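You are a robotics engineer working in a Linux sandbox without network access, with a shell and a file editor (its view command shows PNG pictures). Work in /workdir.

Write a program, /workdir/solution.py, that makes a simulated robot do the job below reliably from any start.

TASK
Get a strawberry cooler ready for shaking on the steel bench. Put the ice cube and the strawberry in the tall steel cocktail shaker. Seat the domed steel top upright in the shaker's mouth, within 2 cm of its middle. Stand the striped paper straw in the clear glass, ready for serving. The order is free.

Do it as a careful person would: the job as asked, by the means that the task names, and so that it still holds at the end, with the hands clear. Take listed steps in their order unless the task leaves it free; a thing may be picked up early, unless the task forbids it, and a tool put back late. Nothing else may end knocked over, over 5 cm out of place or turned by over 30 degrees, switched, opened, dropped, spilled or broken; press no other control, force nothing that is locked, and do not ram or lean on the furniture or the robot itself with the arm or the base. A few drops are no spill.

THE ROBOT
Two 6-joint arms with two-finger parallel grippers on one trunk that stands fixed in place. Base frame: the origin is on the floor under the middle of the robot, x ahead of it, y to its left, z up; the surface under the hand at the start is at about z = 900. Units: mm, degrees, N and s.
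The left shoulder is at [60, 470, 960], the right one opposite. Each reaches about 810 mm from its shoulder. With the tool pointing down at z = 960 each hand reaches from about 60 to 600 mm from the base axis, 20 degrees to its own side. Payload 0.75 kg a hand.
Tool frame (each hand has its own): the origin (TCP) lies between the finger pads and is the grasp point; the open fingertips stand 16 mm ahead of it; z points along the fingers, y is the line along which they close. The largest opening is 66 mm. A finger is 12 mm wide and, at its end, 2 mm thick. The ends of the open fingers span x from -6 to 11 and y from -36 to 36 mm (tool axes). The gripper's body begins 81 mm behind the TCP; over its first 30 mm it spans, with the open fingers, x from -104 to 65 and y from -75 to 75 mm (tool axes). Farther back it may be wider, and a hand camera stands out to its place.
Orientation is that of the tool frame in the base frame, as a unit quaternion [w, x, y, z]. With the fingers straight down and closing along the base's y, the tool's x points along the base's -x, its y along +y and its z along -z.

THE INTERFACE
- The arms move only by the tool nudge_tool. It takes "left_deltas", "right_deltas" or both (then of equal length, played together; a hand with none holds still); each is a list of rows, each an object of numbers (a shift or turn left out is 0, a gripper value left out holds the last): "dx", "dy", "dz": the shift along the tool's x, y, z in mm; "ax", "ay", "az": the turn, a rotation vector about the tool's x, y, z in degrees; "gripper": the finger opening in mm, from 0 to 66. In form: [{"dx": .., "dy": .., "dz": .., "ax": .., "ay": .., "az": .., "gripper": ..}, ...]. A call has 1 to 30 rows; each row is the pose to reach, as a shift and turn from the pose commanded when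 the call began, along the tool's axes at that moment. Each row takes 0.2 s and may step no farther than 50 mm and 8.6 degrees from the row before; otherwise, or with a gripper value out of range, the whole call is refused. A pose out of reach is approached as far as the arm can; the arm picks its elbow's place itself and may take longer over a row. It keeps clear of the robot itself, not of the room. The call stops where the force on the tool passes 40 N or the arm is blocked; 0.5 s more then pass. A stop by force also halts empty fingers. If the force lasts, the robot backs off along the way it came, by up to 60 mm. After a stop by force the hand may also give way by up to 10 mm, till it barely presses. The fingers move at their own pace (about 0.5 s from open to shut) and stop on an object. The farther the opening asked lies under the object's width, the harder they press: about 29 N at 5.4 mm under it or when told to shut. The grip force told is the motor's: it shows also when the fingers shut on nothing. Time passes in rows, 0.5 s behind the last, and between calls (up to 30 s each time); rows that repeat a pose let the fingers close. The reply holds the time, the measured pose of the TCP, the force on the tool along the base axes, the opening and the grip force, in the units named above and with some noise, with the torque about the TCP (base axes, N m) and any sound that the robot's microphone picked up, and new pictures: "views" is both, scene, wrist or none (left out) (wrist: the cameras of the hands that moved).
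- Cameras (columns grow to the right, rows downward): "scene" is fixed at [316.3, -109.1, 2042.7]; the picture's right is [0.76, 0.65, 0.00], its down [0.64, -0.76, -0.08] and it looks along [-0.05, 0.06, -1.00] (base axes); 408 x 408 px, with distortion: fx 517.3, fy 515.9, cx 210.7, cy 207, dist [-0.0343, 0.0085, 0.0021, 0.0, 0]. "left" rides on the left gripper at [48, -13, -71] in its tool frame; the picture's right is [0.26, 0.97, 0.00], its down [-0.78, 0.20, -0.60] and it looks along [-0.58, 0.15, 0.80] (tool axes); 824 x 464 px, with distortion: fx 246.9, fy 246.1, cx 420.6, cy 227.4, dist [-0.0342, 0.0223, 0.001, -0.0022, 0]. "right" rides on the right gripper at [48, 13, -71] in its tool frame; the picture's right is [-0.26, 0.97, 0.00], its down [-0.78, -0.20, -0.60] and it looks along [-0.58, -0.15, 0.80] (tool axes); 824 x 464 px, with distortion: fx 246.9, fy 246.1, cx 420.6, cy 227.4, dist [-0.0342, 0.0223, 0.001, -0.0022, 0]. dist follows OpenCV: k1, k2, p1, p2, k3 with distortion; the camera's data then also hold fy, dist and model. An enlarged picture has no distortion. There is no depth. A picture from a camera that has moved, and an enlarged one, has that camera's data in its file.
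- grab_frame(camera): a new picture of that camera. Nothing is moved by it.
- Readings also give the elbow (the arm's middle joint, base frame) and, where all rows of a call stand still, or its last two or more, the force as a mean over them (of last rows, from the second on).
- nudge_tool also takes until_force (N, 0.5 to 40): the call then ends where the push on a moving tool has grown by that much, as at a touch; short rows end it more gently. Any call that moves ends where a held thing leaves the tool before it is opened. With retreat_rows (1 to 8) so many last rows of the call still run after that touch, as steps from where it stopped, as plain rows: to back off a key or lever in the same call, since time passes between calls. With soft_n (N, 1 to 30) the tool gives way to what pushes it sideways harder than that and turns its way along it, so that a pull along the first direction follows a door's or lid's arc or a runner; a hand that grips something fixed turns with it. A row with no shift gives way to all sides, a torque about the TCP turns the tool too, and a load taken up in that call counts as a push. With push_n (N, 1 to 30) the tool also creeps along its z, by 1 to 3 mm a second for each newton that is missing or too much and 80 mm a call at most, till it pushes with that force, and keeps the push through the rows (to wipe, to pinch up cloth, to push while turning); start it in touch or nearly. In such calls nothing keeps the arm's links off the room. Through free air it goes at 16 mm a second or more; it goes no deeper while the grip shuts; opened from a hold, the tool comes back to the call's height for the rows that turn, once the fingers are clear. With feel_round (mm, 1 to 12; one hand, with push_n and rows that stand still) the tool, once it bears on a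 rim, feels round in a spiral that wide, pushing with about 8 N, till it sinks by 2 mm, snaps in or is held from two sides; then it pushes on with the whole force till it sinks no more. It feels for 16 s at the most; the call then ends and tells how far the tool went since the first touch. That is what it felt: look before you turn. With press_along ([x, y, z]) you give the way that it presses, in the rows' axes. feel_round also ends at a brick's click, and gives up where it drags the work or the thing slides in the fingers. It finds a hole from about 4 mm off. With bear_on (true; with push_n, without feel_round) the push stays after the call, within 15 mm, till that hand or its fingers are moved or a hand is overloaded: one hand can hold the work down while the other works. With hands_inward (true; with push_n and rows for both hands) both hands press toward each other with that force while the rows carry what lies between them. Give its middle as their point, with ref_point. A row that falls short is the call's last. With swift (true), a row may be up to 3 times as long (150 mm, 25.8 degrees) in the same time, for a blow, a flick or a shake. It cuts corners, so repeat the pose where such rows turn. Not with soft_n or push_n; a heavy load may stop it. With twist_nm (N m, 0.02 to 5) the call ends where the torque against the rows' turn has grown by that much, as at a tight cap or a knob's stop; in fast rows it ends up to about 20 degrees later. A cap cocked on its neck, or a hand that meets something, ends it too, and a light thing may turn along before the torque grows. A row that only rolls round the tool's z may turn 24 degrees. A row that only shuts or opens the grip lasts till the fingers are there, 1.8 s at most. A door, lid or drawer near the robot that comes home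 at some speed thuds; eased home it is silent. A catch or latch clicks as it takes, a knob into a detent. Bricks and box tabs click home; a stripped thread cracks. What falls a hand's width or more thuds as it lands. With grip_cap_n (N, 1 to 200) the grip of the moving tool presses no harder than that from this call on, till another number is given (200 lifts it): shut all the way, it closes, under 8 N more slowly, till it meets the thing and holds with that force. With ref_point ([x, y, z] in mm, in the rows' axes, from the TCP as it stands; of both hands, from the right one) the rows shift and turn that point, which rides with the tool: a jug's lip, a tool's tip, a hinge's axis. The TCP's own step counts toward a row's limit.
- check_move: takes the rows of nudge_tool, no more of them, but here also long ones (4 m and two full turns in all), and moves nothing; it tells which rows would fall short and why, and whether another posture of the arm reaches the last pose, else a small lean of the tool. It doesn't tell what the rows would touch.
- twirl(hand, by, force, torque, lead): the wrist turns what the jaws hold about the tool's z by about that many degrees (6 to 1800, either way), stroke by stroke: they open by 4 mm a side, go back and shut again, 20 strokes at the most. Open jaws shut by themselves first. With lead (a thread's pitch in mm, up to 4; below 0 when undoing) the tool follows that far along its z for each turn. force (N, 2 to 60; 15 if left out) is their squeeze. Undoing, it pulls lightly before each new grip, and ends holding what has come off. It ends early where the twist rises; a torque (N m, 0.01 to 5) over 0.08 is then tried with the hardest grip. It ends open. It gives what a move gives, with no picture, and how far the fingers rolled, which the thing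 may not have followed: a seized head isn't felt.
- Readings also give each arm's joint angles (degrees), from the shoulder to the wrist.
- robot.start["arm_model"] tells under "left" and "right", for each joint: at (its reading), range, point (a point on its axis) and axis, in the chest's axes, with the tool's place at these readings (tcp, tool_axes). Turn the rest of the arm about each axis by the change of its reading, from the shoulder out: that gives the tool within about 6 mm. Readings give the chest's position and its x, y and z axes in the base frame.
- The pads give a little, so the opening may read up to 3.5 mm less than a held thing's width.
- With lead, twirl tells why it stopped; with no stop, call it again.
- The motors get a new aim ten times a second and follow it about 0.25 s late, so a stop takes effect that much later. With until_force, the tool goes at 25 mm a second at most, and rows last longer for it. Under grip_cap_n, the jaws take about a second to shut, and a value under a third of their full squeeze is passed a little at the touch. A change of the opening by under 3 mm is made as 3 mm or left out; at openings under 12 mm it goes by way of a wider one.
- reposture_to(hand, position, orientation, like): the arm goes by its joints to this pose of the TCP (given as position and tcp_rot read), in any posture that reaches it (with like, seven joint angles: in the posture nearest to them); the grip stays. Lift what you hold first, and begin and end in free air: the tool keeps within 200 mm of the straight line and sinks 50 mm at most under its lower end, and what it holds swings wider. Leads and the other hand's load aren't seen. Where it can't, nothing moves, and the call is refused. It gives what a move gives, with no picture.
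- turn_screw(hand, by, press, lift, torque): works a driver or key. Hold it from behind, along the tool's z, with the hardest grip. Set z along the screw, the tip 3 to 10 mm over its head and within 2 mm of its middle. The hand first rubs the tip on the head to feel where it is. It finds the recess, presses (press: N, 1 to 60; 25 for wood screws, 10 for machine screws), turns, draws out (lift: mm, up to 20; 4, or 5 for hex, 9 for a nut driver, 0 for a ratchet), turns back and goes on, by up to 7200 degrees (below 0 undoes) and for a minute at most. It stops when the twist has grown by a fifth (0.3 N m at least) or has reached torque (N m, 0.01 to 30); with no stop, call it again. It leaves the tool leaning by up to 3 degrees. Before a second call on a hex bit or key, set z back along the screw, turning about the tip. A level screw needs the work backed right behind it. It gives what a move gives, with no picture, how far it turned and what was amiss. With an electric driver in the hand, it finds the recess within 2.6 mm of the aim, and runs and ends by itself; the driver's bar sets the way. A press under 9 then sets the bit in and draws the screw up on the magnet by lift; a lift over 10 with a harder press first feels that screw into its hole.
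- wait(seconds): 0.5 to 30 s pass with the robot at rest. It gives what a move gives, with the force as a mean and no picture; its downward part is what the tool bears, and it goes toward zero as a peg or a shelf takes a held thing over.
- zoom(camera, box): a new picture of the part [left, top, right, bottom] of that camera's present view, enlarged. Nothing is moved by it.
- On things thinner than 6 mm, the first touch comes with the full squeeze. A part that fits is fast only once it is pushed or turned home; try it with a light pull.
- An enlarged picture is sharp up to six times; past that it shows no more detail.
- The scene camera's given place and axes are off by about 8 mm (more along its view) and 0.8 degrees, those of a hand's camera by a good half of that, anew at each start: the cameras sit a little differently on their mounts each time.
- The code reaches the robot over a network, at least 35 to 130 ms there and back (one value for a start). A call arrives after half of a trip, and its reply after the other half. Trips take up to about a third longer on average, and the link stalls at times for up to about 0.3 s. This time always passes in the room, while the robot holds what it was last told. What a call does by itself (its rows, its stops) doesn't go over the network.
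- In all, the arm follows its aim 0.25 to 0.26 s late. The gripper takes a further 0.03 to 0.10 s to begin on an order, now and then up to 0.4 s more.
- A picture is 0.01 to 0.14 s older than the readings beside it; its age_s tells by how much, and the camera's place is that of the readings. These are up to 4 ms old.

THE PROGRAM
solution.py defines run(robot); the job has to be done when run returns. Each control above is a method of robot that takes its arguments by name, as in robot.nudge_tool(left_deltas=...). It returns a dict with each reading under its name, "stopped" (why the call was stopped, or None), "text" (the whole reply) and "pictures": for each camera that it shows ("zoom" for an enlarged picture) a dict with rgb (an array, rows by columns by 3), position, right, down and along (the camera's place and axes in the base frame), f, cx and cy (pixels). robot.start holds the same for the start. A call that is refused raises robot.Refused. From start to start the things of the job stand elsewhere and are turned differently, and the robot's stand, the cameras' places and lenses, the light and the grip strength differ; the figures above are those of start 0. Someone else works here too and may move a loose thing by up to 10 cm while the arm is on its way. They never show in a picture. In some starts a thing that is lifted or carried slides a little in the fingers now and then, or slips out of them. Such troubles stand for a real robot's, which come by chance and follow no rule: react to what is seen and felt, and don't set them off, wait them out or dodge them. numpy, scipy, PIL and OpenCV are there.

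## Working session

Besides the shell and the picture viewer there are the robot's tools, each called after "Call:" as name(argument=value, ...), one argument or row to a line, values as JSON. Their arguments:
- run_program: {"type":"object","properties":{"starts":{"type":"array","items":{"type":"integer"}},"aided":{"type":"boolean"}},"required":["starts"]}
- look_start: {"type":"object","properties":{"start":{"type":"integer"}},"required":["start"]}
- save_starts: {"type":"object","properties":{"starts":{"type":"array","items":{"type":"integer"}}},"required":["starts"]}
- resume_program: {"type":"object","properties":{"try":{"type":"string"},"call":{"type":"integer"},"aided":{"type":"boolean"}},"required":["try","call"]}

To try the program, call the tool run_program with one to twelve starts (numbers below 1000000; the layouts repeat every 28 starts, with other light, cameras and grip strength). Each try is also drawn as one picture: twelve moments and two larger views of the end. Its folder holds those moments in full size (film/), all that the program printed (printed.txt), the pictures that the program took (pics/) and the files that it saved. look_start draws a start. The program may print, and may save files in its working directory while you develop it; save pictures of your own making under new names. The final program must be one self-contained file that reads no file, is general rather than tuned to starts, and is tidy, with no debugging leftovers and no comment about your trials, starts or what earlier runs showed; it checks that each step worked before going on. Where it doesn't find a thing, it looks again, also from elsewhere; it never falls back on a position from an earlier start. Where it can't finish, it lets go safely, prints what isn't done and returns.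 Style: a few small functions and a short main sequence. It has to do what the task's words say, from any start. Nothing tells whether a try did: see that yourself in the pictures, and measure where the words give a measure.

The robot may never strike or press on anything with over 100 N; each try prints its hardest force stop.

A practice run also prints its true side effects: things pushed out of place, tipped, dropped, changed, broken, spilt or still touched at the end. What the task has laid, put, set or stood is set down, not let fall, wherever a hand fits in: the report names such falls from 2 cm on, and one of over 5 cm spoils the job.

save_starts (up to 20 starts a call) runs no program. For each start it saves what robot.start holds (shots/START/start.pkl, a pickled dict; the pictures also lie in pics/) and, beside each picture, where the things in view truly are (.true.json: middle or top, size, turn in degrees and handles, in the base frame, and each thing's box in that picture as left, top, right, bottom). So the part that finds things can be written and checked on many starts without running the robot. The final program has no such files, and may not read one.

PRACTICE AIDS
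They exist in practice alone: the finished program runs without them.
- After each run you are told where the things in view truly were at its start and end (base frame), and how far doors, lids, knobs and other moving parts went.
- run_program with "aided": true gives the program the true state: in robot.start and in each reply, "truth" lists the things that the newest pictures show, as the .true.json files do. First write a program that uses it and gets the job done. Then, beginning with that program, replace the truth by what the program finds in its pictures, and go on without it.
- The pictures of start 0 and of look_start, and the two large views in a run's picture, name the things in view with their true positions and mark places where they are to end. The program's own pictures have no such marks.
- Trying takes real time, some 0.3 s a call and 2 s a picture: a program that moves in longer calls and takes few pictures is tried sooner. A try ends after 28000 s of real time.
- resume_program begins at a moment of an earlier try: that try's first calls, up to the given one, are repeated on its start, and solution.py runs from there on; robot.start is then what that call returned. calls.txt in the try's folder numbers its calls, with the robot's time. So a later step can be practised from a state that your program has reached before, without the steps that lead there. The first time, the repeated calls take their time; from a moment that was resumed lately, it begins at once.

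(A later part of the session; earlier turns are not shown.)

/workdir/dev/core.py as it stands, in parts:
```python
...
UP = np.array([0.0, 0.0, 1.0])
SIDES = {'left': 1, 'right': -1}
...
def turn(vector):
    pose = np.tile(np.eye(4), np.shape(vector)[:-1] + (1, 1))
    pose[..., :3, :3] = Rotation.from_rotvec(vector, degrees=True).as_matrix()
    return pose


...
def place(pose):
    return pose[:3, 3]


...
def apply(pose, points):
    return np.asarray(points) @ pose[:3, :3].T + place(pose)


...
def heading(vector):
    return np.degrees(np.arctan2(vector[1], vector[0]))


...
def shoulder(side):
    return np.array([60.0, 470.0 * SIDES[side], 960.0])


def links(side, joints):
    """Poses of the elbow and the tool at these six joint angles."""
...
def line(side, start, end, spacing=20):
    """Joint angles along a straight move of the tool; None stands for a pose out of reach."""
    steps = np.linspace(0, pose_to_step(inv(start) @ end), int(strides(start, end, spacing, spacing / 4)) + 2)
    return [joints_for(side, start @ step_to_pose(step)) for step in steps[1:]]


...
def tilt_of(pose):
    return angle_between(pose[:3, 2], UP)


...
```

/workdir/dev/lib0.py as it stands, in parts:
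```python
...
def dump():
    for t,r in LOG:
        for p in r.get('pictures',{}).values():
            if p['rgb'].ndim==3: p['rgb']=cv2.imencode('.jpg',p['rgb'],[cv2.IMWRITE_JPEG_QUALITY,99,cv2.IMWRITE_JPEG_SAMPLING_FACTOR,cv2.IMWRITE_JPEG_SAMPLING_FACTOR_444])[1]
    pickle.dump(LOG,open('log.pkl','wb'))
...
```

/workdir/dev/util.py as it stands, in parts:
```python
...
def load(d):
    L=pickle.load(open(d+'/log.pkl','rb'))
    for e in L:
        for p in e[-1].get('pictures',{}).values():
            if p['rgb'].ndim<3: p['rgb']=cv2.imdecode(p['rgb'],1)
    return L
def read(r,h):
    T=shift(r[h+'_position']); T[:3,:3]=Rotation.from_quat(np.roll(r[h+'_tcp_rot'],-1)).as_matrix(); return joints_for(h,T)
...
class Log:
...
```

View /workdir/dev/final_sheet.png

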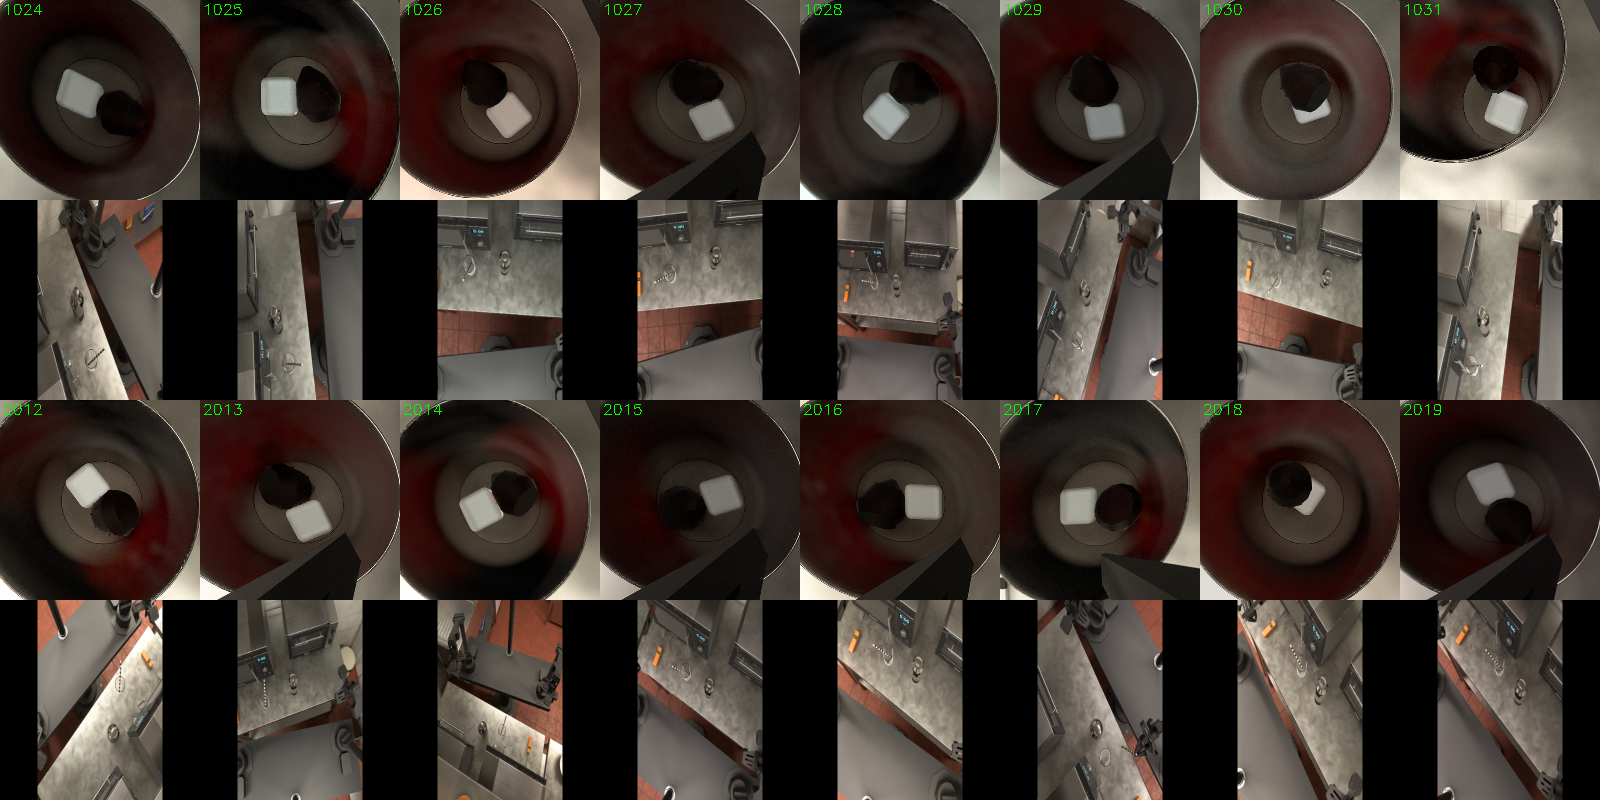

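```bash
cd /workdir && cat dev/build.py dev/ed.py && echo ---- && cat dev/raw.py && echo ---- && cat dev/exp.py && echo ---- && cat dev/trace.py && ls; ls dev | head -120
```

```text
import glob,sys
src=''.join(open(f).read() for f in sorted(glob.glob('/workdir/src/*.py')))
open('/workdir/dev/core.py','w').write(src)
if len(sys.argv)>1: open('/workdir/solution.py','w').write(src+''.join(open('/workdir/dev/'+f).read() for f in sys.argv[1:] if f!='final'))
def sub(p,*pairs):
    s=open(p).read()
    for a,b in pairs:
        assert s.count(a)==1,(p,a,s.count(a))
        s=s.replace(a,b)
    open(p,'w').write(s)
def between(p,a,b,new):
    s=open(p).read(); i=s.index(a); j=s.index(b,i) if b else len(s); open(p,'w').write(s[:i]+new+s[j:])
A,B,C,D,E,F=['/workdir/src/'+n+'.py' for n in ('a_geometry','b_vision','c_calib','d_arm','e_bench','f_steps')]
----
import numpy as np
from scipy.spatial.transform import Rotation as R
np.set_printoptions(precision=1,suppress=True)
OUT=[]
class H:
    def __init__(s,robot,side='right'):
        s.r,s.side=robot,side; r=robot.wait(seconds=.5); s.R0=R.from_quat(np.roll(r[side+'_tcp_rot'],-1)); s.p0=np.array(r[side+'_position']); s.p=np.zeros(3); s.q=R.identity(); s.last=r
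    def go(s,d,rot=(0,0,0),pivot=-76,n=5,**k):
        q=R.from_rotvec(rot,degrees=True); c=np.array([0,0,pivot]); p=np.array(d)+c-q.apply(c); F=(s.q*s.R0).inv()
        st=np.r_[F.apply(p-s.p),(F*q*s.R0).as_rotvec(degrees=True)]
        s.last=s.r.nudge_tool(**{s.side+'_deltas':[dict(zip(('dx','dy','dz','ax','ay','az'),(st*(i+1)/n).tolist())) for i in range(n)]},**k); s.p,s.q=p,q
        if s.last['stopped']: OUT.append('STOP'); s.p=np.array(s.last[s.side+'_position'])-s.p0
    def grip(s,o): s.r.nudge_tool(**{s.side+'_deltas':[{'gripper':o}]*3})
    def show(s,w):
        T={t['name']:t for t in s.r.grab_frame(camera='scene')['truth'] if 'centre' in t}; a,b=T.get('shaker top'),T.get('cocktail shaker')
        if not(a and b): return OUT.append('%s unseen'%w)
        OUT.append('%s: z%.1f sh%s t%d rel%s t%d y%d'%(w,s.last[s.side+'_position'][2]-s.p0[2],np.int32(b['centre']),b['tilt'],np.int32(np.subtract(a['centre'],b['centre'])),a['tilt'],(a['yaw']-b['yaw'])%360)); return a,b
def run(robot):
    try: body(H(robot))
    finally: open('out.txt','w').write('\n'.join(OUT)+'\n')
----
# python3 dev/exp.py body.py run:call:func ...   -> solution.py that restores the Bench of that moment and calls func(bench)
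from util import *
states=[]
for a in sys.argv[2:]:
    run,call,fn=a.split(':'); L=Log(run); call=int(call)
    e=[e for e in L.L['shots'] if e['call']<=call+1][-1]; r=[c[2] for c in L.calls[:call] if 'left_position' in c[2]][-1]
    aims={h:links(h,read(L.L['start'],h))[1] for h in SIDES}
    for k,kw,rep in L.calls[:call]:
        for h in SIDES:
            if h+'_deltas' in kw: aims[h]=links(h,read(rep,h))[1] if rep['stopped'] else aims[h]@step_to_pose(np.array([kw[h+'_deltas'][-1].get(q,0.) for q in('dx','dy','dz','ax','ay','az')]))
    states.append(dict(aims={h:joints_for(h,aims[h]).tolist() for h in SIDES},key=r['left_position']+r['right_position'],fn=fn,errors={k:v.tolist() for k,v in L.err.items()},frame=L.L['frame'].tolist(),things={k:v.tolist() for k,v in e['things'].items()},
        loads={s:(l,h.tolist()) for s,t,l,h,o in e['arms'] if l}))
src=open('dev/core.py').read()+'\nSTATES=%r\n'%states+open('dev/'+sys.argv[1]).read()+'''
def run(robot):
    robot.start=dict(robot.start,**robot.wait(seconds=.5))
    s=min(STATES,key=lambda s:norm(np.subtract(s['key'],robot.start['left_position']+robot.start['right_position'])))
    b=Bench(robot); b.frame=np.array(s['frame']); b.things={k:np.array(v) for k,v in s['things'].items()}; b.lost=set()
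    for a in b.arms:
        a.errors=np.array(s['errors'][a.side]); a.aim=np.array(s['aims'][a.side])
        if a.side in s['loads']: a.load,a.held=s['loads'][a.side][0],np.array(s['loads'][a.side][1])
    robot.grab_frame(camera='scene'); _gauge(None,b)
    globals()[s['fn']](b)
'''+open('dev/trace.py').read()
open('solution.py','w').write(src)
----


# ================================================================ development wrapper
import pickle, traceback, time, sys
np.set_printoptions(suppress=True, linewidth=200, precision=1)
_N={'ice cube':'ice','cocktail shaker':'shaker','hulled strawberry':'strawberry','shaker top':'top','paper straw':'straw','water glass':'glass'}
TRUE={}; TXT=[]; SHOTS=[]; ST={'n':0,'t':0}; CALLS=[]
def say(*a): TXT.append('[%d %.0fs] '%(ST['n'],ST['t'])+' '.join('%.2f'%x if isinstance(x,(float,np.floating)) else str(x) for x in a))
class Rec:
    def __init__(s,r): s.r=r; s.start=r.start; s.Refused=r.Refused; s.see(r.start)
    def see(s,r):
        ST['t']=r.get('time',ST['t'])
        for t in r.get('truth',[]):
            n=_N.get(t['name'])
            if n and 'centre' in t:
                if n in TRUE and norm(np.subtract(TRUE[n]['centre'],t['centre']))>2.5 and n not in[a.load for a in ST['b'].arms]: say('  truth moved',n,TRUE[n]['centre'],t['centre'],t['tilt'])
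                TRUE[n]=t
        for l in r.get('text','').split('\n'):
            if 'heard' in l: say('  ',l)
        if r.get('stopped'): say('STOP',r['stopped'])
    def __getattr__(s,k):
        def f(**kw):
            ST['n']+=1; r=getattr(s.r,k)(**kw); s.see(r); CALLS.append((k,kw,{a:b for a,b in r.items() if a!='pictures'})); return r
        return f
def wrap(o,name,after):
    f=o[name] if isinstance(o,dict) else getattr(o,name)
    def g(*a,**k):
        r=f(*a,**k); after(r,*a,**k); return r
    o.__setitem__(name,g) if isinstance(o,dict) else setattr(o,name,g)
def err(n,pose): return apply(ST.get('gauge',np.eye(4)),middle(n,pose))-TRUE[n]['centre'] if n in TRUE else middle(n,pose)
def tl(t): return '%s h%.0f l%.0f'%(place(t).round(),heading(t[:,2]),angle_between(t[:3,2],-UP))
def _shot(r,s,pic,side=None,joints=None,opening=None):
    s.id=len(SHOTS); SHOTS.append(dict(pic=dict(pic,rgb=cv2.imencode('.jpg',pic['rgb'],[cv2.IMWRITE_JPEG_QUALITY,97,cv2.IMWRITE_JPEG_SAMPLING_FACTOR,cv2.IMWRITE_JPEG_SAMPLING_FACTOR_444])[1]),side=side,joints=joints,opening=opening,truth=dict(TRUE),call=ST['n'],things=dict(ST['b'].things),arms=[(a.side,a.tool,a.load,a.held,a.opening) for a in ST['b'].arms]))
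wrap(Shot,'__init__',_shot)
wrap(Bench,'__init__',lambda r,b,robot:ST.update(b=b))
wrap(Bench,'find',lambda r,b,n,shots:say('find',n,[s.id for s in shots][-3:],'score',r.score,'vis',r.visible,'err',err(n,r.pose),'tilt',round(tilt_of(r.pose)),TRUE.get(n,{}).get('tilt')))
_confirm=Bench.confirm
def _cf(b,n,shots):
    r=Sighting(n,shots,b.things[n],IN_PLACE,(2.5,1.5,1)); x=_confirm(b,n,shots)
    if not x or sys._getframe(1).f_code.co_name!='review': say('confirm' if x else 'LOST',n,[s.id for s in shots],'score',r.score,'vis',r.visible,'err',err(n,r.pose))
    return x
Bench.confirm=_cf
wrap(Arm,'press',lambda r,a,t:say('press',tl(t),'off',place(a.tool)-place(t),CALLS[-1][2][a.side+'_ft_force'],rel()))
wrap(globals(),'shows',lambda r,n,c:say('shows',n,len(SHOTS)-1,r,*np.diff(np.percentile(c,[15,60,90]))))
def _slid(r,a,*x,**k):
    if a.load in TRUE and 'gripper' not in x[0][0] and any(_N.get(t['name'])==a.load for t in CALLS[-1][2].get('truth',[])):
        e=err(a.load,a.tool@a.held)
        if norm(e-ST.get('slid'+a.load,0))>(9 if a.load=='straw' else 5): say('  SLID',a.load,-e,'in tool',-e@a.tool[:3,:3],'tilt',TRUE[a.load]['tilt'],'grip',a.opening,a.squeeze); ST['slid'+a.load]=e
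wrap(Arm,'nudge',_slid)
def rel(): return 'true %s tilts %s %s'%(np.subtract(TRUE['top']['centre'],TRUE['shaker']['centre']),'y%.0f '%((TRUE['top']['yaw']-TRUE['shaker']['yaw'])%(360/14))+str(TRUE['top']['tilt']),TRUE['shaker']['tilt']) if 'top' in TRUE and 'shaker' in TRUE else ''
def _gauge(r,b):
    ns=[n for n in b.things if n in TRUE]; G=lambda x:shift([x[0],x[1],0])@turn(UP*x[2])
    if len(ns)>2: ST['gauge']=G(least_squares(lambda x:np.ravel([apply(G(x),middle(n,b.things[n]))-TRUE[n]['centre'] for n in ns]),np.zeros(3),loss='cauchy',f_scale=3).x)
wrap(Bench,'survey',_gauge)
wrap(Bench,'survey',lambda r,b:say('survey',*[a.errors for a in b.arms],*['%s %s'%(n,err(n,p)[:2]) for n,p in b.things.items()]))
wrap(Arm,'grip',lambda r,a,o,*x,**k:say('grip',a.side,o,'->',a.opening,a.squeeze))
wrap(Arm,'move',lambda r,a,t,*x,**k:say('move',a.side,tl(t),'off',place(a.tool)-place(t),CALLS[-1][2][a.side+'_ft_force']))
wrap(Bench,'travel',lambda r,b,a,t:b.things and say('travel',a.side,tl(t),'off',place(a.tool)-place(t),'cost',ST['cost']))
_cheapest=cheapest
def cheapest(options,what):
    o=list(options); ST['cost']=float(min([x[0] for x in o],default=-1))
    if 'arm' not in what or ST['cost']>100: say('plan',what,ST['cost'])
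    return _cheapest(o,what)
wrap(globals(),'pinpoint',lambda r,n,shots,*a:say('pinpoint',n,[s.id for s in shots],'score',r.score,place(r.pose),'tilt',np.degrees(r.pose[:2,2]),'err',err(n,r.pose),TRUE.get(n,{}).get('tilt')))
def _ss(r,shots,p):
    if r is None: return say('sight_straw LOST',[x.id for x in shots])
    s=Sighting('straw',shots,r,(5,)*6,(1,)); say('sight_straw',[x.id for x in shots],'score',s.score,'vis',s.visible,place(r),'tilt',angle_between(r[:3,2],UP),'err',err('straw',r),TRUE.get('straw',{}).get('tilt'),'from guess',pose_to_step(inv(p[len(p)//2])@r))
wrap(globals(),'sight_straw',_ss)
wrap(Trouble,'__init__',lambda r,s,m:say('TROUBLE',m))
_run=run
def run(robot):
    t=time.time()
    try: _run(Rec(robot))
    except Exception: say(traceback.format_exc()); print(traceback.format_exc()[-600:])
    say('end; real',time.time()-t,'cpu',time.process_time(),'MB',__import__('resource').getrusage(0).ru_maxrss//1024)
    open('trace.txt','w').write('\n'.join(TXT)+'\n')
    pickle.dump(dict(start={k:v for k,v in robot.start.items() if k!='pictures'},shots=SHOTS,errors={a.side:a.errors for a in ST['b'].arms},frame=ST['b'].frame,calls=CALLS),open('log.pkl','wb'))
dev
pics
runs
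shots
solution.py
src
start0
a.png
build.py
cal.pkl
calls.py
core.py
e1.py
e2.py
e3.py
e4.py
e5.py
e6.py
e7.py
ed.py
ev.sh
exp.py
fake.py
final_057.py
final_sheet.png
fing.py
fitpose.py
force.py
hyst.py
inside.py
inside_055.png
lag.py
lib0.py
lib1.py
logm.py
mont.py
o1.txt
o2.txt
ov1.py
plan.py
poses0.pkl
poses13.pkl
poses15.pkl
poses2.pkl
poses4.pkl
poses9.pkl
press.py
press2.py
prof.py
pry.py
r1.pkl
r2.pkl
raw.py
regress.py
rel.sh
rep.sh
sag.py
seat.py
seat_2017.png
shape.pkl
sheet.py
short.py
slip.py
slip_1028.png
src_025
src_026
src_037
src_042
src_055
src_057
t.py
t1.py
t10.py
t11.py
t12.py
t2.py
t3.py
t4.py
t42.py
t43.py
t44.py
t45.py
t5.py
t6.py
t7.py
t8.py
t9.py
table.py
tips.py
tops.py
tr.sh
trace.py
util.py
x1.py
x2.py
```

```bash
cd /workdir && cat dev/tr.sh dev/ev.sh; ls -d tries/* runs/* 2>/dev/null | tail -20
```

```text
awk -v a=$2 -v b=$3 '{n=substr($1,2)+0} n>=a&&n<=b' /workdir/runs/$1/trace.txt | cut -c1-${4:-135}
# notable events of runs
for d in /workdir/runs/$1*; do echo "== $(basename $d)"; grep -E "${2:-LOST|TROUBLE|SLID|truth moved|STOP}" $d/trace.txt | grep -v "${3:-zzz}" | sed -E 's/ +/ /g; s/\.0([],])/\1/g; s/\[ /[/g' | cut -c1-120 | head -${4:-14}; done
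runs/057_start1030
runs/057_start1031
runs/058_start2012
runs/058_start2013
runs/058_start2014
runs/058_start2015
runs/058_start2016
runs/058_start2017
runs/058_start2018
runs/058_start2019
runs/059_start2017
runs/060_start2017
runs/061_start2017
runs/062_start2017
runs/063_start1003
runs/064_start2017
runs/065_start1003
runs/066_start2017
runs/067_start1003
runs/068_start2017
```

```bash
cd /workdir; for r in 059 060 061 062 063 064 065 066 067 068; do d=$(ls -d runs/${r}_*); echo "== $d"; ls $d | tr '\n' ' '; echo; [ -f $d/out.txt ] && cut -c1-110 $d/out.txt | head -24; done
```

```text
== runs/059_start2017
calls.txt film film.png printed.txt solution.py 
== runs/060_start2017
calls.txt film film.png printed.txt solution.py 
== runs/061_start2017
calls.txt film film.png out.txt pics printed.txt solution.py 
start: z0.0 sh[435 -88 971] t0 rel[  1   0 116] t3 y341
unload: z0.2 sh[433 -89 971] t0 rel[  2   0 116] t2 y342
up20: z6.1 sh[432 -88 977] t1 rel[  2   0 116] t2 y341
up26: z12.6 sh[432 -88 983] t1 rel[  2   0 116] t2 y341
up32: z18.1 sh[432 -87 989] t1 rel[  3  -1 116] t2 y341
pry(8, 0): z1.9 sh[432 -84 973] t5 rel[  6  -8 115] t2 y342
 up: z14.2 sh[431 -79 971] t0 rel[  3 -15 130] t3 y342
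== runs/062_start2017
calls.txt film film.png out.txt pics printed.txt solution.py 
start: z0.0 sh[435 -88 971] t0 rel[  1   0 116] t3 y341
pry(-9, 0): z-3.5 sh[435 -88 971] t0 rel[  0   6 113] t9 y341
 up: z6.4 sh[434 -88 981] t1 rel[  2   7 113] t10 y341
 up: z12.0 sh[434 -88 986] t1 rel[  1   7 114] t10 y341
 up: z22.4 sh[434 -88 997] t1 rel[  2   7 113] t10 y341
pry(0, 9): z-0.4 sh[431 -86 974] t9 rel[ 15  -5 113] t6 y342
 up: z5.7 sh[423 -84 982] t11 rel[ 19  -5 111] t8 y343
 up: z12.0 sh[423 -83 988] t11 rel[ 19  -5 111] t8 y343
 up: z21.1 sh[422 -83 997] t11 rel[ 20  -5 112] t9 y343
pry(9, 0): z-1.6 sh[424 -85 974] t9 rel[ 13  -9 112] t3 y342
 up: z5.4 sh[417 -87 981] t11 rel[ 15 -10 112] t4 y342
 up: z10.9 sh[417 -87 987] t11 rel[ 15 -10 112] t4 y342
 up: z21.3 sh[417 -87 997] t11 rel[ 15  -9 112] t4 y342
pry(0, -9): z-4.2 sh[413 -91 973] t5 rel[  7   8 112] t9 y341
 up: z5.1 sh[ 416 -102  983] t6 rel[  6  12 112] t11 y342
 up: z11.5 sh[ 417 -102  989] t6 rel[  6  12 112] t11 y342
 up: z20.9 sh[ 417 -102  999] t6 rel[  7  12 112] t11 y342
== runs/063_start1003
calls.txt film film.png out.txt pics printed.txt solution.py 
start: z0.0 sh[581  -8 971] t0 rel[  0   0 115] t3 y5
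pry(-9, 0): z-0.3 sh[581  -6 972] t2 rel[ -2   7 113] t9 y5
 up: z0.3 sh[580  -4 972] t2 rel[ -1   7 113] t9 y5
 up: z3.4 sh[579  -4 975] t2 rel[ -1   7 113] t9 y6
 up: z14.4 sh[578  -3 986] t2 rel[ -1   8 113] t9 y5
pry(0, 9): z-0.6 sh[583  -3 973] t5 rel[  5  -5 113] t2 y6
 up: z-0.2 sh[577   4 974] t8 rel[ 10  -6 112] t1 y5
 up: z4.6 sh[576   4 979] t8 rel[ 10  -6 112] t1 y6
 up: z14.9 sh[575   5 989] t8 rel[ 10  -7 113] t1 y6
pry(9, 0): z-3.7 sh[577  -3 974] t9 rel[  5 -15 112] t5 y6
 up: z-3.0 sh[575  -2 975] t10 rel[  6 -15 111] t5 y5
 up: z0.4 sh[573   0 978] t11 rel[  8 -16 111] t5 y5
 up: z8.0 sh[573   1 986] t11 rel[  8 -16 111] t5 y6
pry(0, -9): z-6.1 sh[567  -3 972] t2 rel[  0   0 112] t5 y5
 up: z-2.0 sh[570 -10 975] t2 rel[  0   2 113] t6 y5
 up: z1.2 sh[570 -10 978] t2 rel[  1   2 113] t6 y5
 up: z7.1 sh[570 -10 984] t2 rel[  1   3 112] t6 y5
== runs/064_start2017
calls.txt film film.png out.txt pics printed.txt solution.py 
start: z0.0 sh[435 -88 971] t0 rel[  1   0 116] t3 y341
hang18: z4.5 sh[432 -88 975] t1 rel[  3   0 116] t2 y341
jerk10: z1.4 sh[432 -88 972] t1 rel[  3   0 116] t2 y341
jerk20: z0.7 sh[433 -87 971] t1 rel[  3   0 116] t2 y342
jerk30: z0.3 sh[433 -86 971] t1 rel[  3   0 116] t3 y342
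jerk40: z0.1 sh[432 -86 972] t1 rel[  4   1 115] t3 y341
== runs/065_start1003
calls.txt film film.png out.txt pics printed.txt solution.py 
start: z0.0 sh[581  -8 971] t0 rel[  0   0 115] t3 y5
hang27: z8.1 sh[578  -4 978] t1 rel[  1  -1 115] t2 y5
jerk10: z8.0 sh[578  -4 978] t1 rel[  1  -1 116] t2 y5
jerk20: z6.7 sh[578  -3 977] t1 rel[  2  -1 115] t2 y5
jerk30: z1.8 sh[576  -4 972] t2 rel[  3   0 115] t2 y5
jerk40: z2.2 sh[572  -1 971] t0 rel[  7  -3 117] t3 y4
== runs/066_start2017
calls.txt film film.png out.txt pics printed.txt solution.py 
start: z0.0 sh[435 -88 971] t0 rel[  1   0 116] t3 y341
pry6: z-2.7 sh[435 -88 971] t0 rel[  1   3 114] t7 y342
pry12: z-3.4 sh[435 -86 972] t2 rel[ -1   8 113] t10 y340
pry18: z-4.0 sh[435 -83 973] t4 rel[ -2  13 112] t13 y341
 up: z-0.4 sh[436 -85 976] t5 rel[ -1  14 113] t13 y341
 up: z7.2 sh[437 -85 984] t5 rel[ -2  15 112] t13 y341
 up: z15.6 sh[437 -84 992] t5 rel[ -1  14 113] t13 y341
end: z15.6 sh[437 -84 992] t5 rel[ -1  14 113] t13 y341
== runs/067_start1003
calls.txt film film.png out.txt pics printed.txt solution.py 
start: z0.0 sh[581  -8 971] t0 rel[  0   0 115] t3 y5
pry6: z-1.1 sh[581  -7 971] t1 rel[ -1   3 113] t7 y5
pry12: z-0.5 sh[581  -4 972] t3 rel[ -5   9 113] t11 y5
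pry18: z-0.1 sh[579   0 973] t6 rel[ -7  15 112] t14 y5
 up: z0.0 sh[580   1 974] t7 rel[ -6  16 111] t15 y5
 up: z3.8 sh[582  -1 973] t4 rel[ -6  17 116] t16 y5
 up: z13.6 sh[583  -6 971] t0 rel[ -6  23 128] t16 y5
end: z13.6 sh[583  -6 971] t0 rel[ -6  23 128] t16 y5
== runs/068_start2017
calls.txt film film.png out.txt pics printed.txt solution.py 
hang: z10.6 sh[432 -88 981] t1 rel[  3  -1 116] t3 y341
(0, 0)(0, 0, 12): z1.1 sh[432 -88 971] t0 rel[  2   0 116] t3 y342
 up: z14.2 sh[431 -86 971] t0 rel[  2  -1 129] t2 y342
end: z14.2 sh[431 -86 971] t0 rel[  2  -1 129] t2 y342
```

```bash
cd /workdir && cat dev/press2.py; ls runs | sed -E 's/_start/:/' | tr '\n' ' '; echo; cat dev/util.py | head -60
```

```text
import re,glob,sys,numpy as np
np.set_printoptions(precision=1,suppress=True,linewidth=200)
R=[]
for pat in sys.argv[1:]:
  for d in sorted(glob.glob('/workdir/runs/%s*/trace.txt'%pat)):
    cur=[];y=np.nan
    for l in list(open(d))+['] move']:
        v=[[float(x) for x in re.findall(r'-?\d[\d.]*',g)] for g in re.findall(r'\[([^]]*)\]',l)]
        if '] press' in l:
            h=np.radians(float(re.search(r' h(-?\d+)',l)[1])); o=v[2]; cur.append([o[0]*np.cos(h)+o[1]*np.sin(h),o[1]*np.cos(h)-o[0]*np.sin(h),o[2]])
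            m=re.search(r'tilts y(\d+)',l)
            if m and len(cur)==1: y=int(m[1])
        elif ('] move' in l or '] grip' in l) and cur:
            if len(cur)>3: R.append((d.split('/')[-2],'grip' in l,y,np.array(cur)))
            cur=[];y=np.nan
e=np.array([np.hypot(*r[3][:2,:2].mean(0)) for r in R]); ok=np.array([r[1] for r in R]); y=np.array([r[2] for r in R])
print(len(R),ok.mean())
for a,b in((0,.4),(.4,.7),(.7,1),(1,1.4),(1.4,9)): m=(e>=a)&(e<b); print('lateral',a,b,ok[m].sum(),m.sum())
for a in range(0,26,4): m=(y>=a)&(y<a+4); print('yaw',a,ok[m].sum(),m.sum())
o=np.array([r[3][:2] for r in R]); print('mean',o.mean(0).ravel(),'sd',o.std(0).ravel())
print('fail depths',np.sort([3*(len(r[3])-1)-r[3][-1,2] for r in R if not r[1]]))
print('ok depths',np.sort([3*(len(r[3])-1)-r[3][-1,2] for r in R if r[1]]))
003:0 004:0 005:0 005:13 005:15 005:2 005:4 005:9 006:0 007:0 008:0 009:0 010:0 011:0 012:0 013:0 014:0 015:0 016:0 017:0 018:0 019:0 020:0 021:0 022:0 023:0 024:0 025:1 025:2 025:23 025:7 026:1 026:11 026:23 026:26 026:3 026:7 027:3 028:26 029:11 030:23 031:11 032:3 033:26 034:11 035:3 036:26 037:10 037:12 037:14 037:17 037:22 037:5 037:6 037:8 038:8 039:8 040:44 040:46 040:47 040:48 040:52 040:53 040:55 040:6 041:12 041:49 041:51 041:56 041:58 041:60 041:65 041:8 042:57 042:59 042:61 042:63 042:66 042:67 042:69 042:70 043:57 043:59 043:61 043:66 043:67 043:70 044:1000 044:1001 044:1002 044:1003 044:1004 044:1005 044:1006 044:1007 045:1003 046:1003 047:1001 048:1002 049:1005 050:1006 051:1003 052:1002 053:1003 054:1003 055:1008 055:1009 055:1010 055:1011 055:1012 055:1013 055:1014 055:1015 056:1016 056:1017 056:1018 056:1019 056:1020 056:1021 056:1022 056:1023 057:1024 057:1025 057:1026 057:1027 057:1028 057:1029 057:1030 057:1031 058:2012 058:2013 058:2014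 058:2015 058:2016 058:2017 058:2018 058:2019 059:2017 060:2017 061:2017 062:2017 063:1003 064:2017 065:1003 066:2017 067:1003 068:2017 
import sys,pickle,json,time,os,glob; sys.path.insert(0,'/workdir/dev')
os.system('python3 /workdir/dev/build.py')
import core
from core import *
np.set_printoptions(suppress=True,linewidth=200,precision=1)
NAMES={'ice cube':'ice','cocktail shaker':'shaker','hulled strawberry':'strawberry','shaker top':'top','paper straw':'straw','water glass':'glass'}
HALF={'ice':12,'shaker':71,'strawberry':16,'top':46.4,'glass':49}
def truth(lst):
    T={}
    for t in lst:
        n=NAMES.get(t['name'])
        if n=='straw': T[n]=shift(t['centre'])@turn(UP*(t['yaw']+90))@turn([0,90,0])
        elif n and 'centre' in t: T[n]=shift(t['centre']-UP*HALF[n])@turn(UP*t['yaw'])
        elif n: T.setdefault(n,shift(np.r_[t['top'][:2],900]))
    return T
def load(d):
    L=pickle.load(open(d+'/log.pkl','rb'))
    for e in L:
        for p in e[-1].get('pictures',{}).values():
            if p['rgb'].ndim<3: p['rgb']=cv2.imdecode(p['rgb'],1)
    return L
def read(r,h):
    T=shift(r[h+'_position']); T[:3,:3]=Rotation.from_quat(np.roll(r[h+'_tcp_rot'],-1)).as_matrix(); return joints_for(h,T)
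def mkshot(r,src,pic=None):
    pic=pic or r['pictures'][src]
    s=Shot(pic,src,read(r,src),r[src+'_grip_width']) if src in SIDES else Shot(pic)
    s.rgb=cv2.undistort(pic['rgb'],s.lens,np.array(pic.get('dist',np.zeros(5)),float)); return s
def crop(shot,name,seen,size=240,reach=.7,label='',pad=1.35):
    m=Match(shot,name,seen,reach); P,n=outline(shot,name,seen,int(80*m.scale)); uv=shot.project(seen,P); c=(uv.min(0)+uv.max(0))/2; k=size/max(np.ptp(uv,axis=0).max()*pad,10)
    A=np.array([[k,0,size/2-k*c[0]],[0,k,size/2-k*c[1]]]); im=cv2.warpAffine(np.ascontiguousarray(shot.rgb[...,::-1]),A,(size,size),flags=cv2.INTER_CUBIC)
    m=Match(shot,name,seen,reach); ok={tuple(p) for p in m.points}
    for p,u in zip(P,uv): cv2.circle(im,tuple(((u*k+A[:,2])*16).clip(-1e6,1e6).astype(int).tolist()),14,(0,255,0) if tuple(p) in ok else (255,0,255),-1,cv2.LINE_AA,4)
    cv2.putText(im,label+' %.2f/%.2f'%(m.found,m.visible),(2,12),0,.4,(0,255,255)); return im
def sheet(ims,cols,out='/workdir/dev/a.png'):
    ims=list(ims)
    while len(ims)%cols: ims.append(ims[0]*0)
    cv2.imwrite(out,np.vstack([np.hstack(ims[i:i+cols]) for i in range(0,len(ims),cols)]))
CAL=pickle.load(open('/workdir/dev/cal.pkl','rb'))
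def olderr(s,h,shot):
    x=CAL[s,h]; R=shot.mount[:3,:3]; return np.r_[x[:6],R.T@x[9:],R.T@x[6:9]]
def views(s,cal=True,sel=slice(None)):
    L=load(f'/workdir/runs/005_start{s}'); T=truth(L[0][1]['truth']); out=[]
    for h in SIDES:
        for r in [r for t,r in L if t=='view' and h in r['pictures']][sel]:
            sh=mkshot(r,h); sh.T=truth(r['truth']); out.append(sh.correct(olderr(s,h,sh)) if cal else sh)
            for n in sh.T: T.setdefault(n,sh.T[n])
    return out,T
class Log:
    def __init__(s,d):
        s.L=pickle.load(open((d if '/' in d else '/workdir/runs/'+d)+'/log.pkl','rb')); s.err=s.L['errors']; s.calls=s.L['calls']; s.n=len(s.L['shots'])
    def shot(s,i,cal=True):
        e=s.L['shots'][i]; pic=dict(e['pic']); pic['rgb']=cv2.imdecode(pic['rgb'],1)
        sh=Shot(pic,e['side'],e['joints'],e['opening']); sh.rgb=cv2.undistort(pic['rgb'],sh.lens,np.array(pic.get('dist',np.zeros(5)),float))
        sh.e=e; sh.things=e['things']; sh.truth=e['truth']; sh.T=truth(e['truth'].values()); sh.id=i
        if e['side'] and cal:
            sh.correct(s.err[e['side']])
            for side,tool,load,held,op in e['arms']:
                if side==e['side'] and load: sh.hide(sh.view@tool@held,surface(load))
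        return sh
```

```bash
cd /workdir && python3 dev/press2.py 040 041 042 043 044 055 056; grep -n -i -E "shaker|top" runs/058_start2017/printed.txt | head -20; sed -n '110,150p' runs/058_start2017/calls.txt | cut -c1-150
```

```text
72 0.5972222222222222
lateral 0 0.4 10 14
lateral 0.4 0.7 14 20
lateral 0.7 1 9 18
lateral 1 1.4 6 12
lateral 1.4 9 4 8
yaw 0 5 6
yaw 4 3 3
yaw 8 4 6
yaw 12 2 5
yaw 16 4 5
yaw 20 2 2
yaw 24 0 0
mean [-0.1 -0.2  0.8  0.1 -0.1  2. ] sd [1.  0.9 1.3 0.7 0.9 1.2]
fail depths [-0.4 -0.4 -0.2  0.   0.3  0.5  0.6  1.   1.1  1.2  1.2  1.5  1.6  1.6  1.6  1.6  1.7  1.8  1.8  1.8  1.8  1.9  1.9  2.   2.   2.4  2.9  3.   3.2]
ok depths [ 4.3  5.7  7.4  8.3  8.8  8.8  8.9  8.9  8.9  8.9  8.9  9.   9.   9.   9.   9.   9.3  9.3  9.3  9.3  9.4  9.4  9.4  9.5  9.5  9.6  9.7  9.8  9.9  9.9  9.9  9.9  9.9 10.  10.  10.1 10.1 10.3 10.4
 10.5 10.5 11.2 11.6]
1:trouble: the top is not right down in the mouth
2:trouble: the top is not right down in the mouth
3:trouble: the top is not right down in the mouth
4:trouble: the top is not right down in the mouth
5:not done: seat the top
110 257.5 s nudge_tool
111 257.6 s grab_frame
112 259.1 s nudge_tool
113 259.1 s grab_frame
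114 260.8 s nudge_tool
115 262.4 s wait
116 264.0 s nudge_tool
117 265.6 s wait
118 267.4 s nudge_tool
119 268.9 s wait
120 273.8 s nudge_tool
121 278.6 s nudge_tool
122 280.0 s nudge_tool
123 284.8 s nudge_tool
124 284.9 s grab_frame
125 285.0 s zoom
126 287.9 s nudge_tool
127 288.0 s grab_frame
128 288.1 s zoom
129 291.0 s nudge_tool
130 291.1 s grab_frame
131 291.2 s zoom
132 294.4 s wait
133 296.4 s nudge_tool
134 298.4 s nudge_tool
135 300.2 s nudge_tool
136 302.0 s nudge_tool
137 303.4 s nudge_tool
138 305.2 s nudge_tool
139 306.6 s nudge_tool
140 308.4 s nudge_tool
141 309.7 s nudge_tool
142 311.1 s nudge_tool
143 312.5 s nudge_tool
144 314.3 s nudge_tool
145 315.9 s nudge_tool
146 317.5 s nudge_tool
147 319.3 s nudge_tool
148 320.9 s nudge_tool
149 325.6 s nudge_tool
150 327.1 s nudge_tool
```

```bash
cd /workdir && for d in runs/055_* runs/056_* runs/044_*; do echo -n "$(basename $d) "; grep -c "plan onto the shaker" $d/trace.txt; done | tr '\n' ';'; echo; d=runs/056_start1017; n=$(grep -n "plan onto the shaker" $d/trace.txt | head -1 | cut -d: -f1); sed -n "$n,$((n+45))p" $d/trace.txt | sed -E 's/ +/ /g' | cut -c1-140
```

```text
055_start1008 1;055_start1009 2;055_start1010 2;055_start1011 3;055_start1012 2;055_start1013 1;055_start1014 2;055_start1015 3;056_start1016 2;056_start1017 2;056_start1018 4;056_start1019 1;056_start1020 2;056_start1021 1;056_start1022 2;056_start1023 1;044_start1000 1;044_start1001 2;044_start1002 5;044_start1003 2;044_start1004 1;044_start1005 2;044_start1006 5;044_start1007 1;
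[122 277s] plan onto the shaker 0.14
[124 286s] travel right [ 487. -113. 1147.] h40 l45 off [ 0.2 -1.3 3.2] cost 12.17
[127 291s] move right [ 487. -113. 1138.] h40 l45 off [0.1 0.2 0.2] [5.4, 3.5, -5.8]
[127 291s] plan to look 7.72
[128 296s] travel left [ 444. 102. 1169.] h-79 l55 off [0.7 3.2 7.4] cost 9.25
[130 296s] plan to look 5.65
[131 299s] travel left [ 386. 23. 1151.] h-54 l55 off [ 0.4 -1. -9.1] cost 9.28
[133 299s] plan to look 6.36
[134 302s] travel left [ 318. -40. 1120.] h-24 l65 off [-0.1 0.8 -4.8] cost 9.28
[136 302s] pinpoint top [40, 42, 44] score 0.58 [ 486.7 -114.4 1061.4] tilt [-1.7 -0.9] err [ 485.3 -115.1 1107.9] None
[136 302s] pinpoint shaker [40, 42, 44] score 0.73 [ 487.3 -113.2 899.1] tilt [ 0.1 -0.1] err [ 487.5 -113.3 970.1] None
[136 302s] pinpoint shaker [40, 42, 44] score 0.32 [ 492.3 -118.9 927. ] tilt [-0. -0.1] err [ 492.2 -119. 998. ] None
[136 302s] confirm shaker [40, 42, 44] score 0.73 vis 2.02 err [ 487.6 -113.3 970. ]
[138 307s] move right [ 490. -112. 1128.] h40 l43 off [ 0.6 -0. -2.2] [-16.9, -12.1, -11.5]
[142 314s] move right [ 490. -112. 1123.] h40 l43 off [ 0.2 -0.3 -1.5] [17.9, 16.3, 7.1]
[143 315s] press [ 490. -112. 1119.] h40 l43 off [-0.6 -0.8 2.2] [17.6, 15.3, 7.9] 
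[144 317s] press [ 490. -112. 1116.] h40 l43 off [0.7 0.1 4.2] [-6.9, -6.3, 0.2] 
[145 318s] press [ 490. -112. 1113.] h40 l43 off [0.7 1. 6.4] [2.2, 0.9, 11.2] 
[146 320s] press [ 490. -112. 1110.] h40 l43 off [1.3 1.4 7.8] [1.6, 2.0, 12.6] 
[147 321s] move right [ 490. -112. 1121.] h40 l43 off [ 0.5 0.8 -3.8] [-15.2, -12.6, -11.4]
[148 323s] move right [ 490. -112. 1121.] h46 l43 off [ 0.7 -0.6 -3.9] [-17.3, -11.4, -13.0]
[149 324s] move right [ 490. -112. 1125.] h34 l43 off [ 0.5 1. -0.4] [0.2, -0.9, -12.4]
[150 326s] move right [ 490. -112. 1135.] h40 l43 off [ 0.2 -1.6 -2.7] [1.6, 3.1, -10.9]
[150 326s] plan onto the shaker 5.50
[151 331s] travel left [ 250. 400. 1170.] h-15 l10 off [-1.2 -1.4 0.4] cost 9.72
[152 333s] move right [ 490. -112. 1135.] h30 l43 off [-0.8 0.7 -0.8] [-14.3, -14.2, -15.1]
[152 333s] plan to look 12.88
[153 338s] travel left [ 492. 227. 1148.] h-91 l65 off [2.7 5. 2.1] cost 9.67
[155 338s] plan to look 5.41
[156 343s] travel left [ 428. 20. 1142.] h-66 l55 off [ 0.4 -0.5 -2.3] cost 22.08
[158 343s] plan to look 5.91
[159 346s] travel left [ 329. 1. 1160.] h-36 l55 off [-0. 0.1 -6.4] cost 9.36
[161 346s] pinpoint top [46, 48, 50] score 0.64 [ 487.5 -110.9 1055.1] tilt [-0.8 -1. ] err [ 486.9 -111.7 1101.6] None
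[161 346s] pinpoint shaker [46, 48, 50] score 0.33 [ 489.4 -115.3 900.3] tilt [ 0.2 -0. ] err [ 489.7 -115.4 971.3] None
[161 346s] pinpoint shaker [46, 48, 50] score 0.56 [ 488.7 -111.9 916.5] tilt [ 0.1 -0.1] err [ 488.8 -112. 987.5] None
[161 346s] confirm shaker [46, 48, 50] score 0.57 vis 2.17 err [ 488.7 -111.8 987.2]
[163 351s] move right [ 492. -111. 1131.] h30 l42 off [ 0.7 0.1 -0.5] [-16.3, -15.1, -15.1]
[165 354s] move right [ 492. -111. 1126.] h30 l42 off [ 0.7 -0.4 -0.3] [18.9, 17.9, 6.2]
[166 355s] press [ 492. -111. 1122.] h30 l42 off [ 0.2 -0.3 0.2] [18.2, 18.6, 6.8] 
[167 356s] press [ 492. -111. 1119.] h30 l42 off [-0.3 0.6 -0.7] [18.2, 17.5, 7.1] 
[168 358s] press [ 492. -111. 1116.] h30 l42 off [-1.6 1.3 1.7] [0.5, 1.2, 6.5] 
[169 359s] press [ 492. -111. 1113.] h30 l42 off [-0.2 1.6 4. ] [3.9, 5.2, 12.5] 
[170 361s] press [ 492. -111. 1110.] h30 l42 off [0.9 2.1 4.3] [7.4, 9.0, 15.0] 
[171 362s] press [ 492. -111. 1107.] h30 l42 off [2. 2.5 5.9] [8.7, 10.5, 16.6] 
[172 364s] press [ 492. -111. 1104.] h30 l42 off [-2.2 -1.5 9. ] [16.9, 16.6, 8.1] 
[174 367s] grip right 66 -> 66.00 0.00
```

```bash
cd /workdir && cat > dev/press3.py <<'EOF'
from util import *
import re
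R=[]
for pat in sys.argv[1:]:
  for d in sorted(glob.glob('/workdir/runs/%s*/trace.txt'%pat)):
    L=Log(os.path.dirname(d)); cur=[]; groups=[]
    for l in list(open(d))+['[0 0s] move']:
        if '] press' in l: cur.append(int(l[1:].split()[0]))
        elif ('] move' in l or '] grip' in l) and cur:
            if len(cur)>=3: groups.append((cur,'grip' in l))
            cur=[]
    for cur,ok in groups:
        es=[e for e in L.L['shots'] if e['call']>cur[-1]]
        if not es: continue
        e=es[0]; side=[h for h in SIDES if h+'_deltas' in L.calls[cur[0]-1][1]][0]
        held=[a[3] for a in e['arms'] if a[0]==side][0]
        if 'shaker' not in e['things']: continue
        sh=e['things']['shaker']; mouth=np.r_[apply(sh,UP*142)[:2],1042]
        hang=es[6]['things'].get('shaker',np.eye(4))[2,3]>905 if len(es)>6 else False
        P=[]
        for c in [cur[0]-1]+cur:
            T=links(side,read(L.calls[c-1][2],side)+L.err[side][:6])[1]; top=T@held; h=heading(place(T)-shoulder(side))
            P.append(np.r_[apply(turn(UP*-h),place(top)-mouth),tilt_of(top)])
        R.append((d.split('/')[-2],ok,np.array(P),sh[2,3]>905,hang))
pickle.dump(R,open('/workdir/dev/press3.pkl','wb'))
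EOF
cd dev && python3 press3.py 040 041 042 043 044 055 056 && python3 - <<'EOF'
import pickle,numpy as np
np.set_printoptions(precision=1,suppress=True,linewidth=200)
R=[r for r in pickle.load(open('/workdir/dev/press3.pkl','rb'))]
print('hung at press',[(r[0],r[1]) for r in R if r[3]]); print('hang after',[(r[0],r[2][1:,2],r[2][1,:2]) for r in R if r[4]])
R=[r for r in R if not r[3]]
ok=np.array([r[1] for r in R]); P=np.array([r[2][:4] for r in R])
for k in range(4): print(k,'mean',P[:,k].mean(0),'sd',P[:,k].std(0),'ok mean',P[ok,k].mean(0),P[ok,k].std(0),'fail',P[~ok,k].mean(0),P[~ok,k].std(0))
e=np.hypot(*P[:,1:3,:2].mean(1).T)
for a,b in((0,.4),(.4,.7),(.7,1),(1,1.4),(1.4,1.8),(1.8,9)): m=(e>=a)&(e<b); print('plug lateral',a,b,ok[m].sum(),m.sum())
import cv2
im=np.full((600,600,3),255,np.uint8)
for r in (1,2): cv2.circle(im,(300,300),r*80,(200,200,200))
for p,o in zip(P,ok):
    q=(300+80*p[1:3,:2]*[1,-1]).astype(int); c=(0,160,0) if o else (0,0,220)
    cv2.line(im,tuple(map(int,q[0])),tuple(map(int,q[1])),c); cv2.circle(im,tuple(map(int,q[0])),4,c,-1)
cv2.imwrite('/workdir/dev/plug_scatter.png',im)
EOF
```

```text
hung at press [('055_start1015', True), ('056_start1017', True)]
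hang after [('055_start1015', array([ 2.9,  0.2,  0.1, -1.8]), array([-0.3, -1.1])), ('056_start1017', array([ 2.2,  1.2,  0.4, -1.2]), array([-0.7, -0.3]))]
0 mean [ 0.1 -0.1  4.1  0.2] sd [0.6 0.6 0.9 0.1] ok mean [ 0.1 -0.   4.2  0.3] [0.6 0.6 0.9 0.1] fail [ 0.1 -0.2  4.   0.2] [0.6 0.6 0.9 0.1]
1 mean [ 0.1 -0.3  0.8  0.2] sd [0.6 1.1 1.2 0.1] ok mean [0.2 0.1 0.9 0.2] [0.5 0.9 1.3 0.1] fail [ 0.  -0.8  0.8  0.3] [0.6 1.2 1.  0.1]
2 mean [ 0.5 -0.3 -0.9  0.3] sd [0.9 1.1 1.3 0.2] ok mean [ 0.4  0.  -1.2  0.3] [0.8 0.8 1.3 0.2] fail [ 0.7 -0.7 -0.5  0.4] [0.9 1.3 1.  0.2]
3 mean [ 1.1 -0.3 -2.1  0.6] sd [1.1 1.1 1.8 0.3] ok mean [ 0.8  0.1 -2.9  0.5] [0.8 0.7 1.8 0.2] fail [ 1.5 -1.  -0.9  0.8] [1.2 1.2 1.  0.3]
plug lateral 0 0.4 7 8
plug lateral 0.4 0.7 9 17
plug lateral 0.7 1 8 12
plug lateral 1 1.4 7 13
plug lateral 1.4 1.8 7 11
plug lateral 1.8 9 2 8
```

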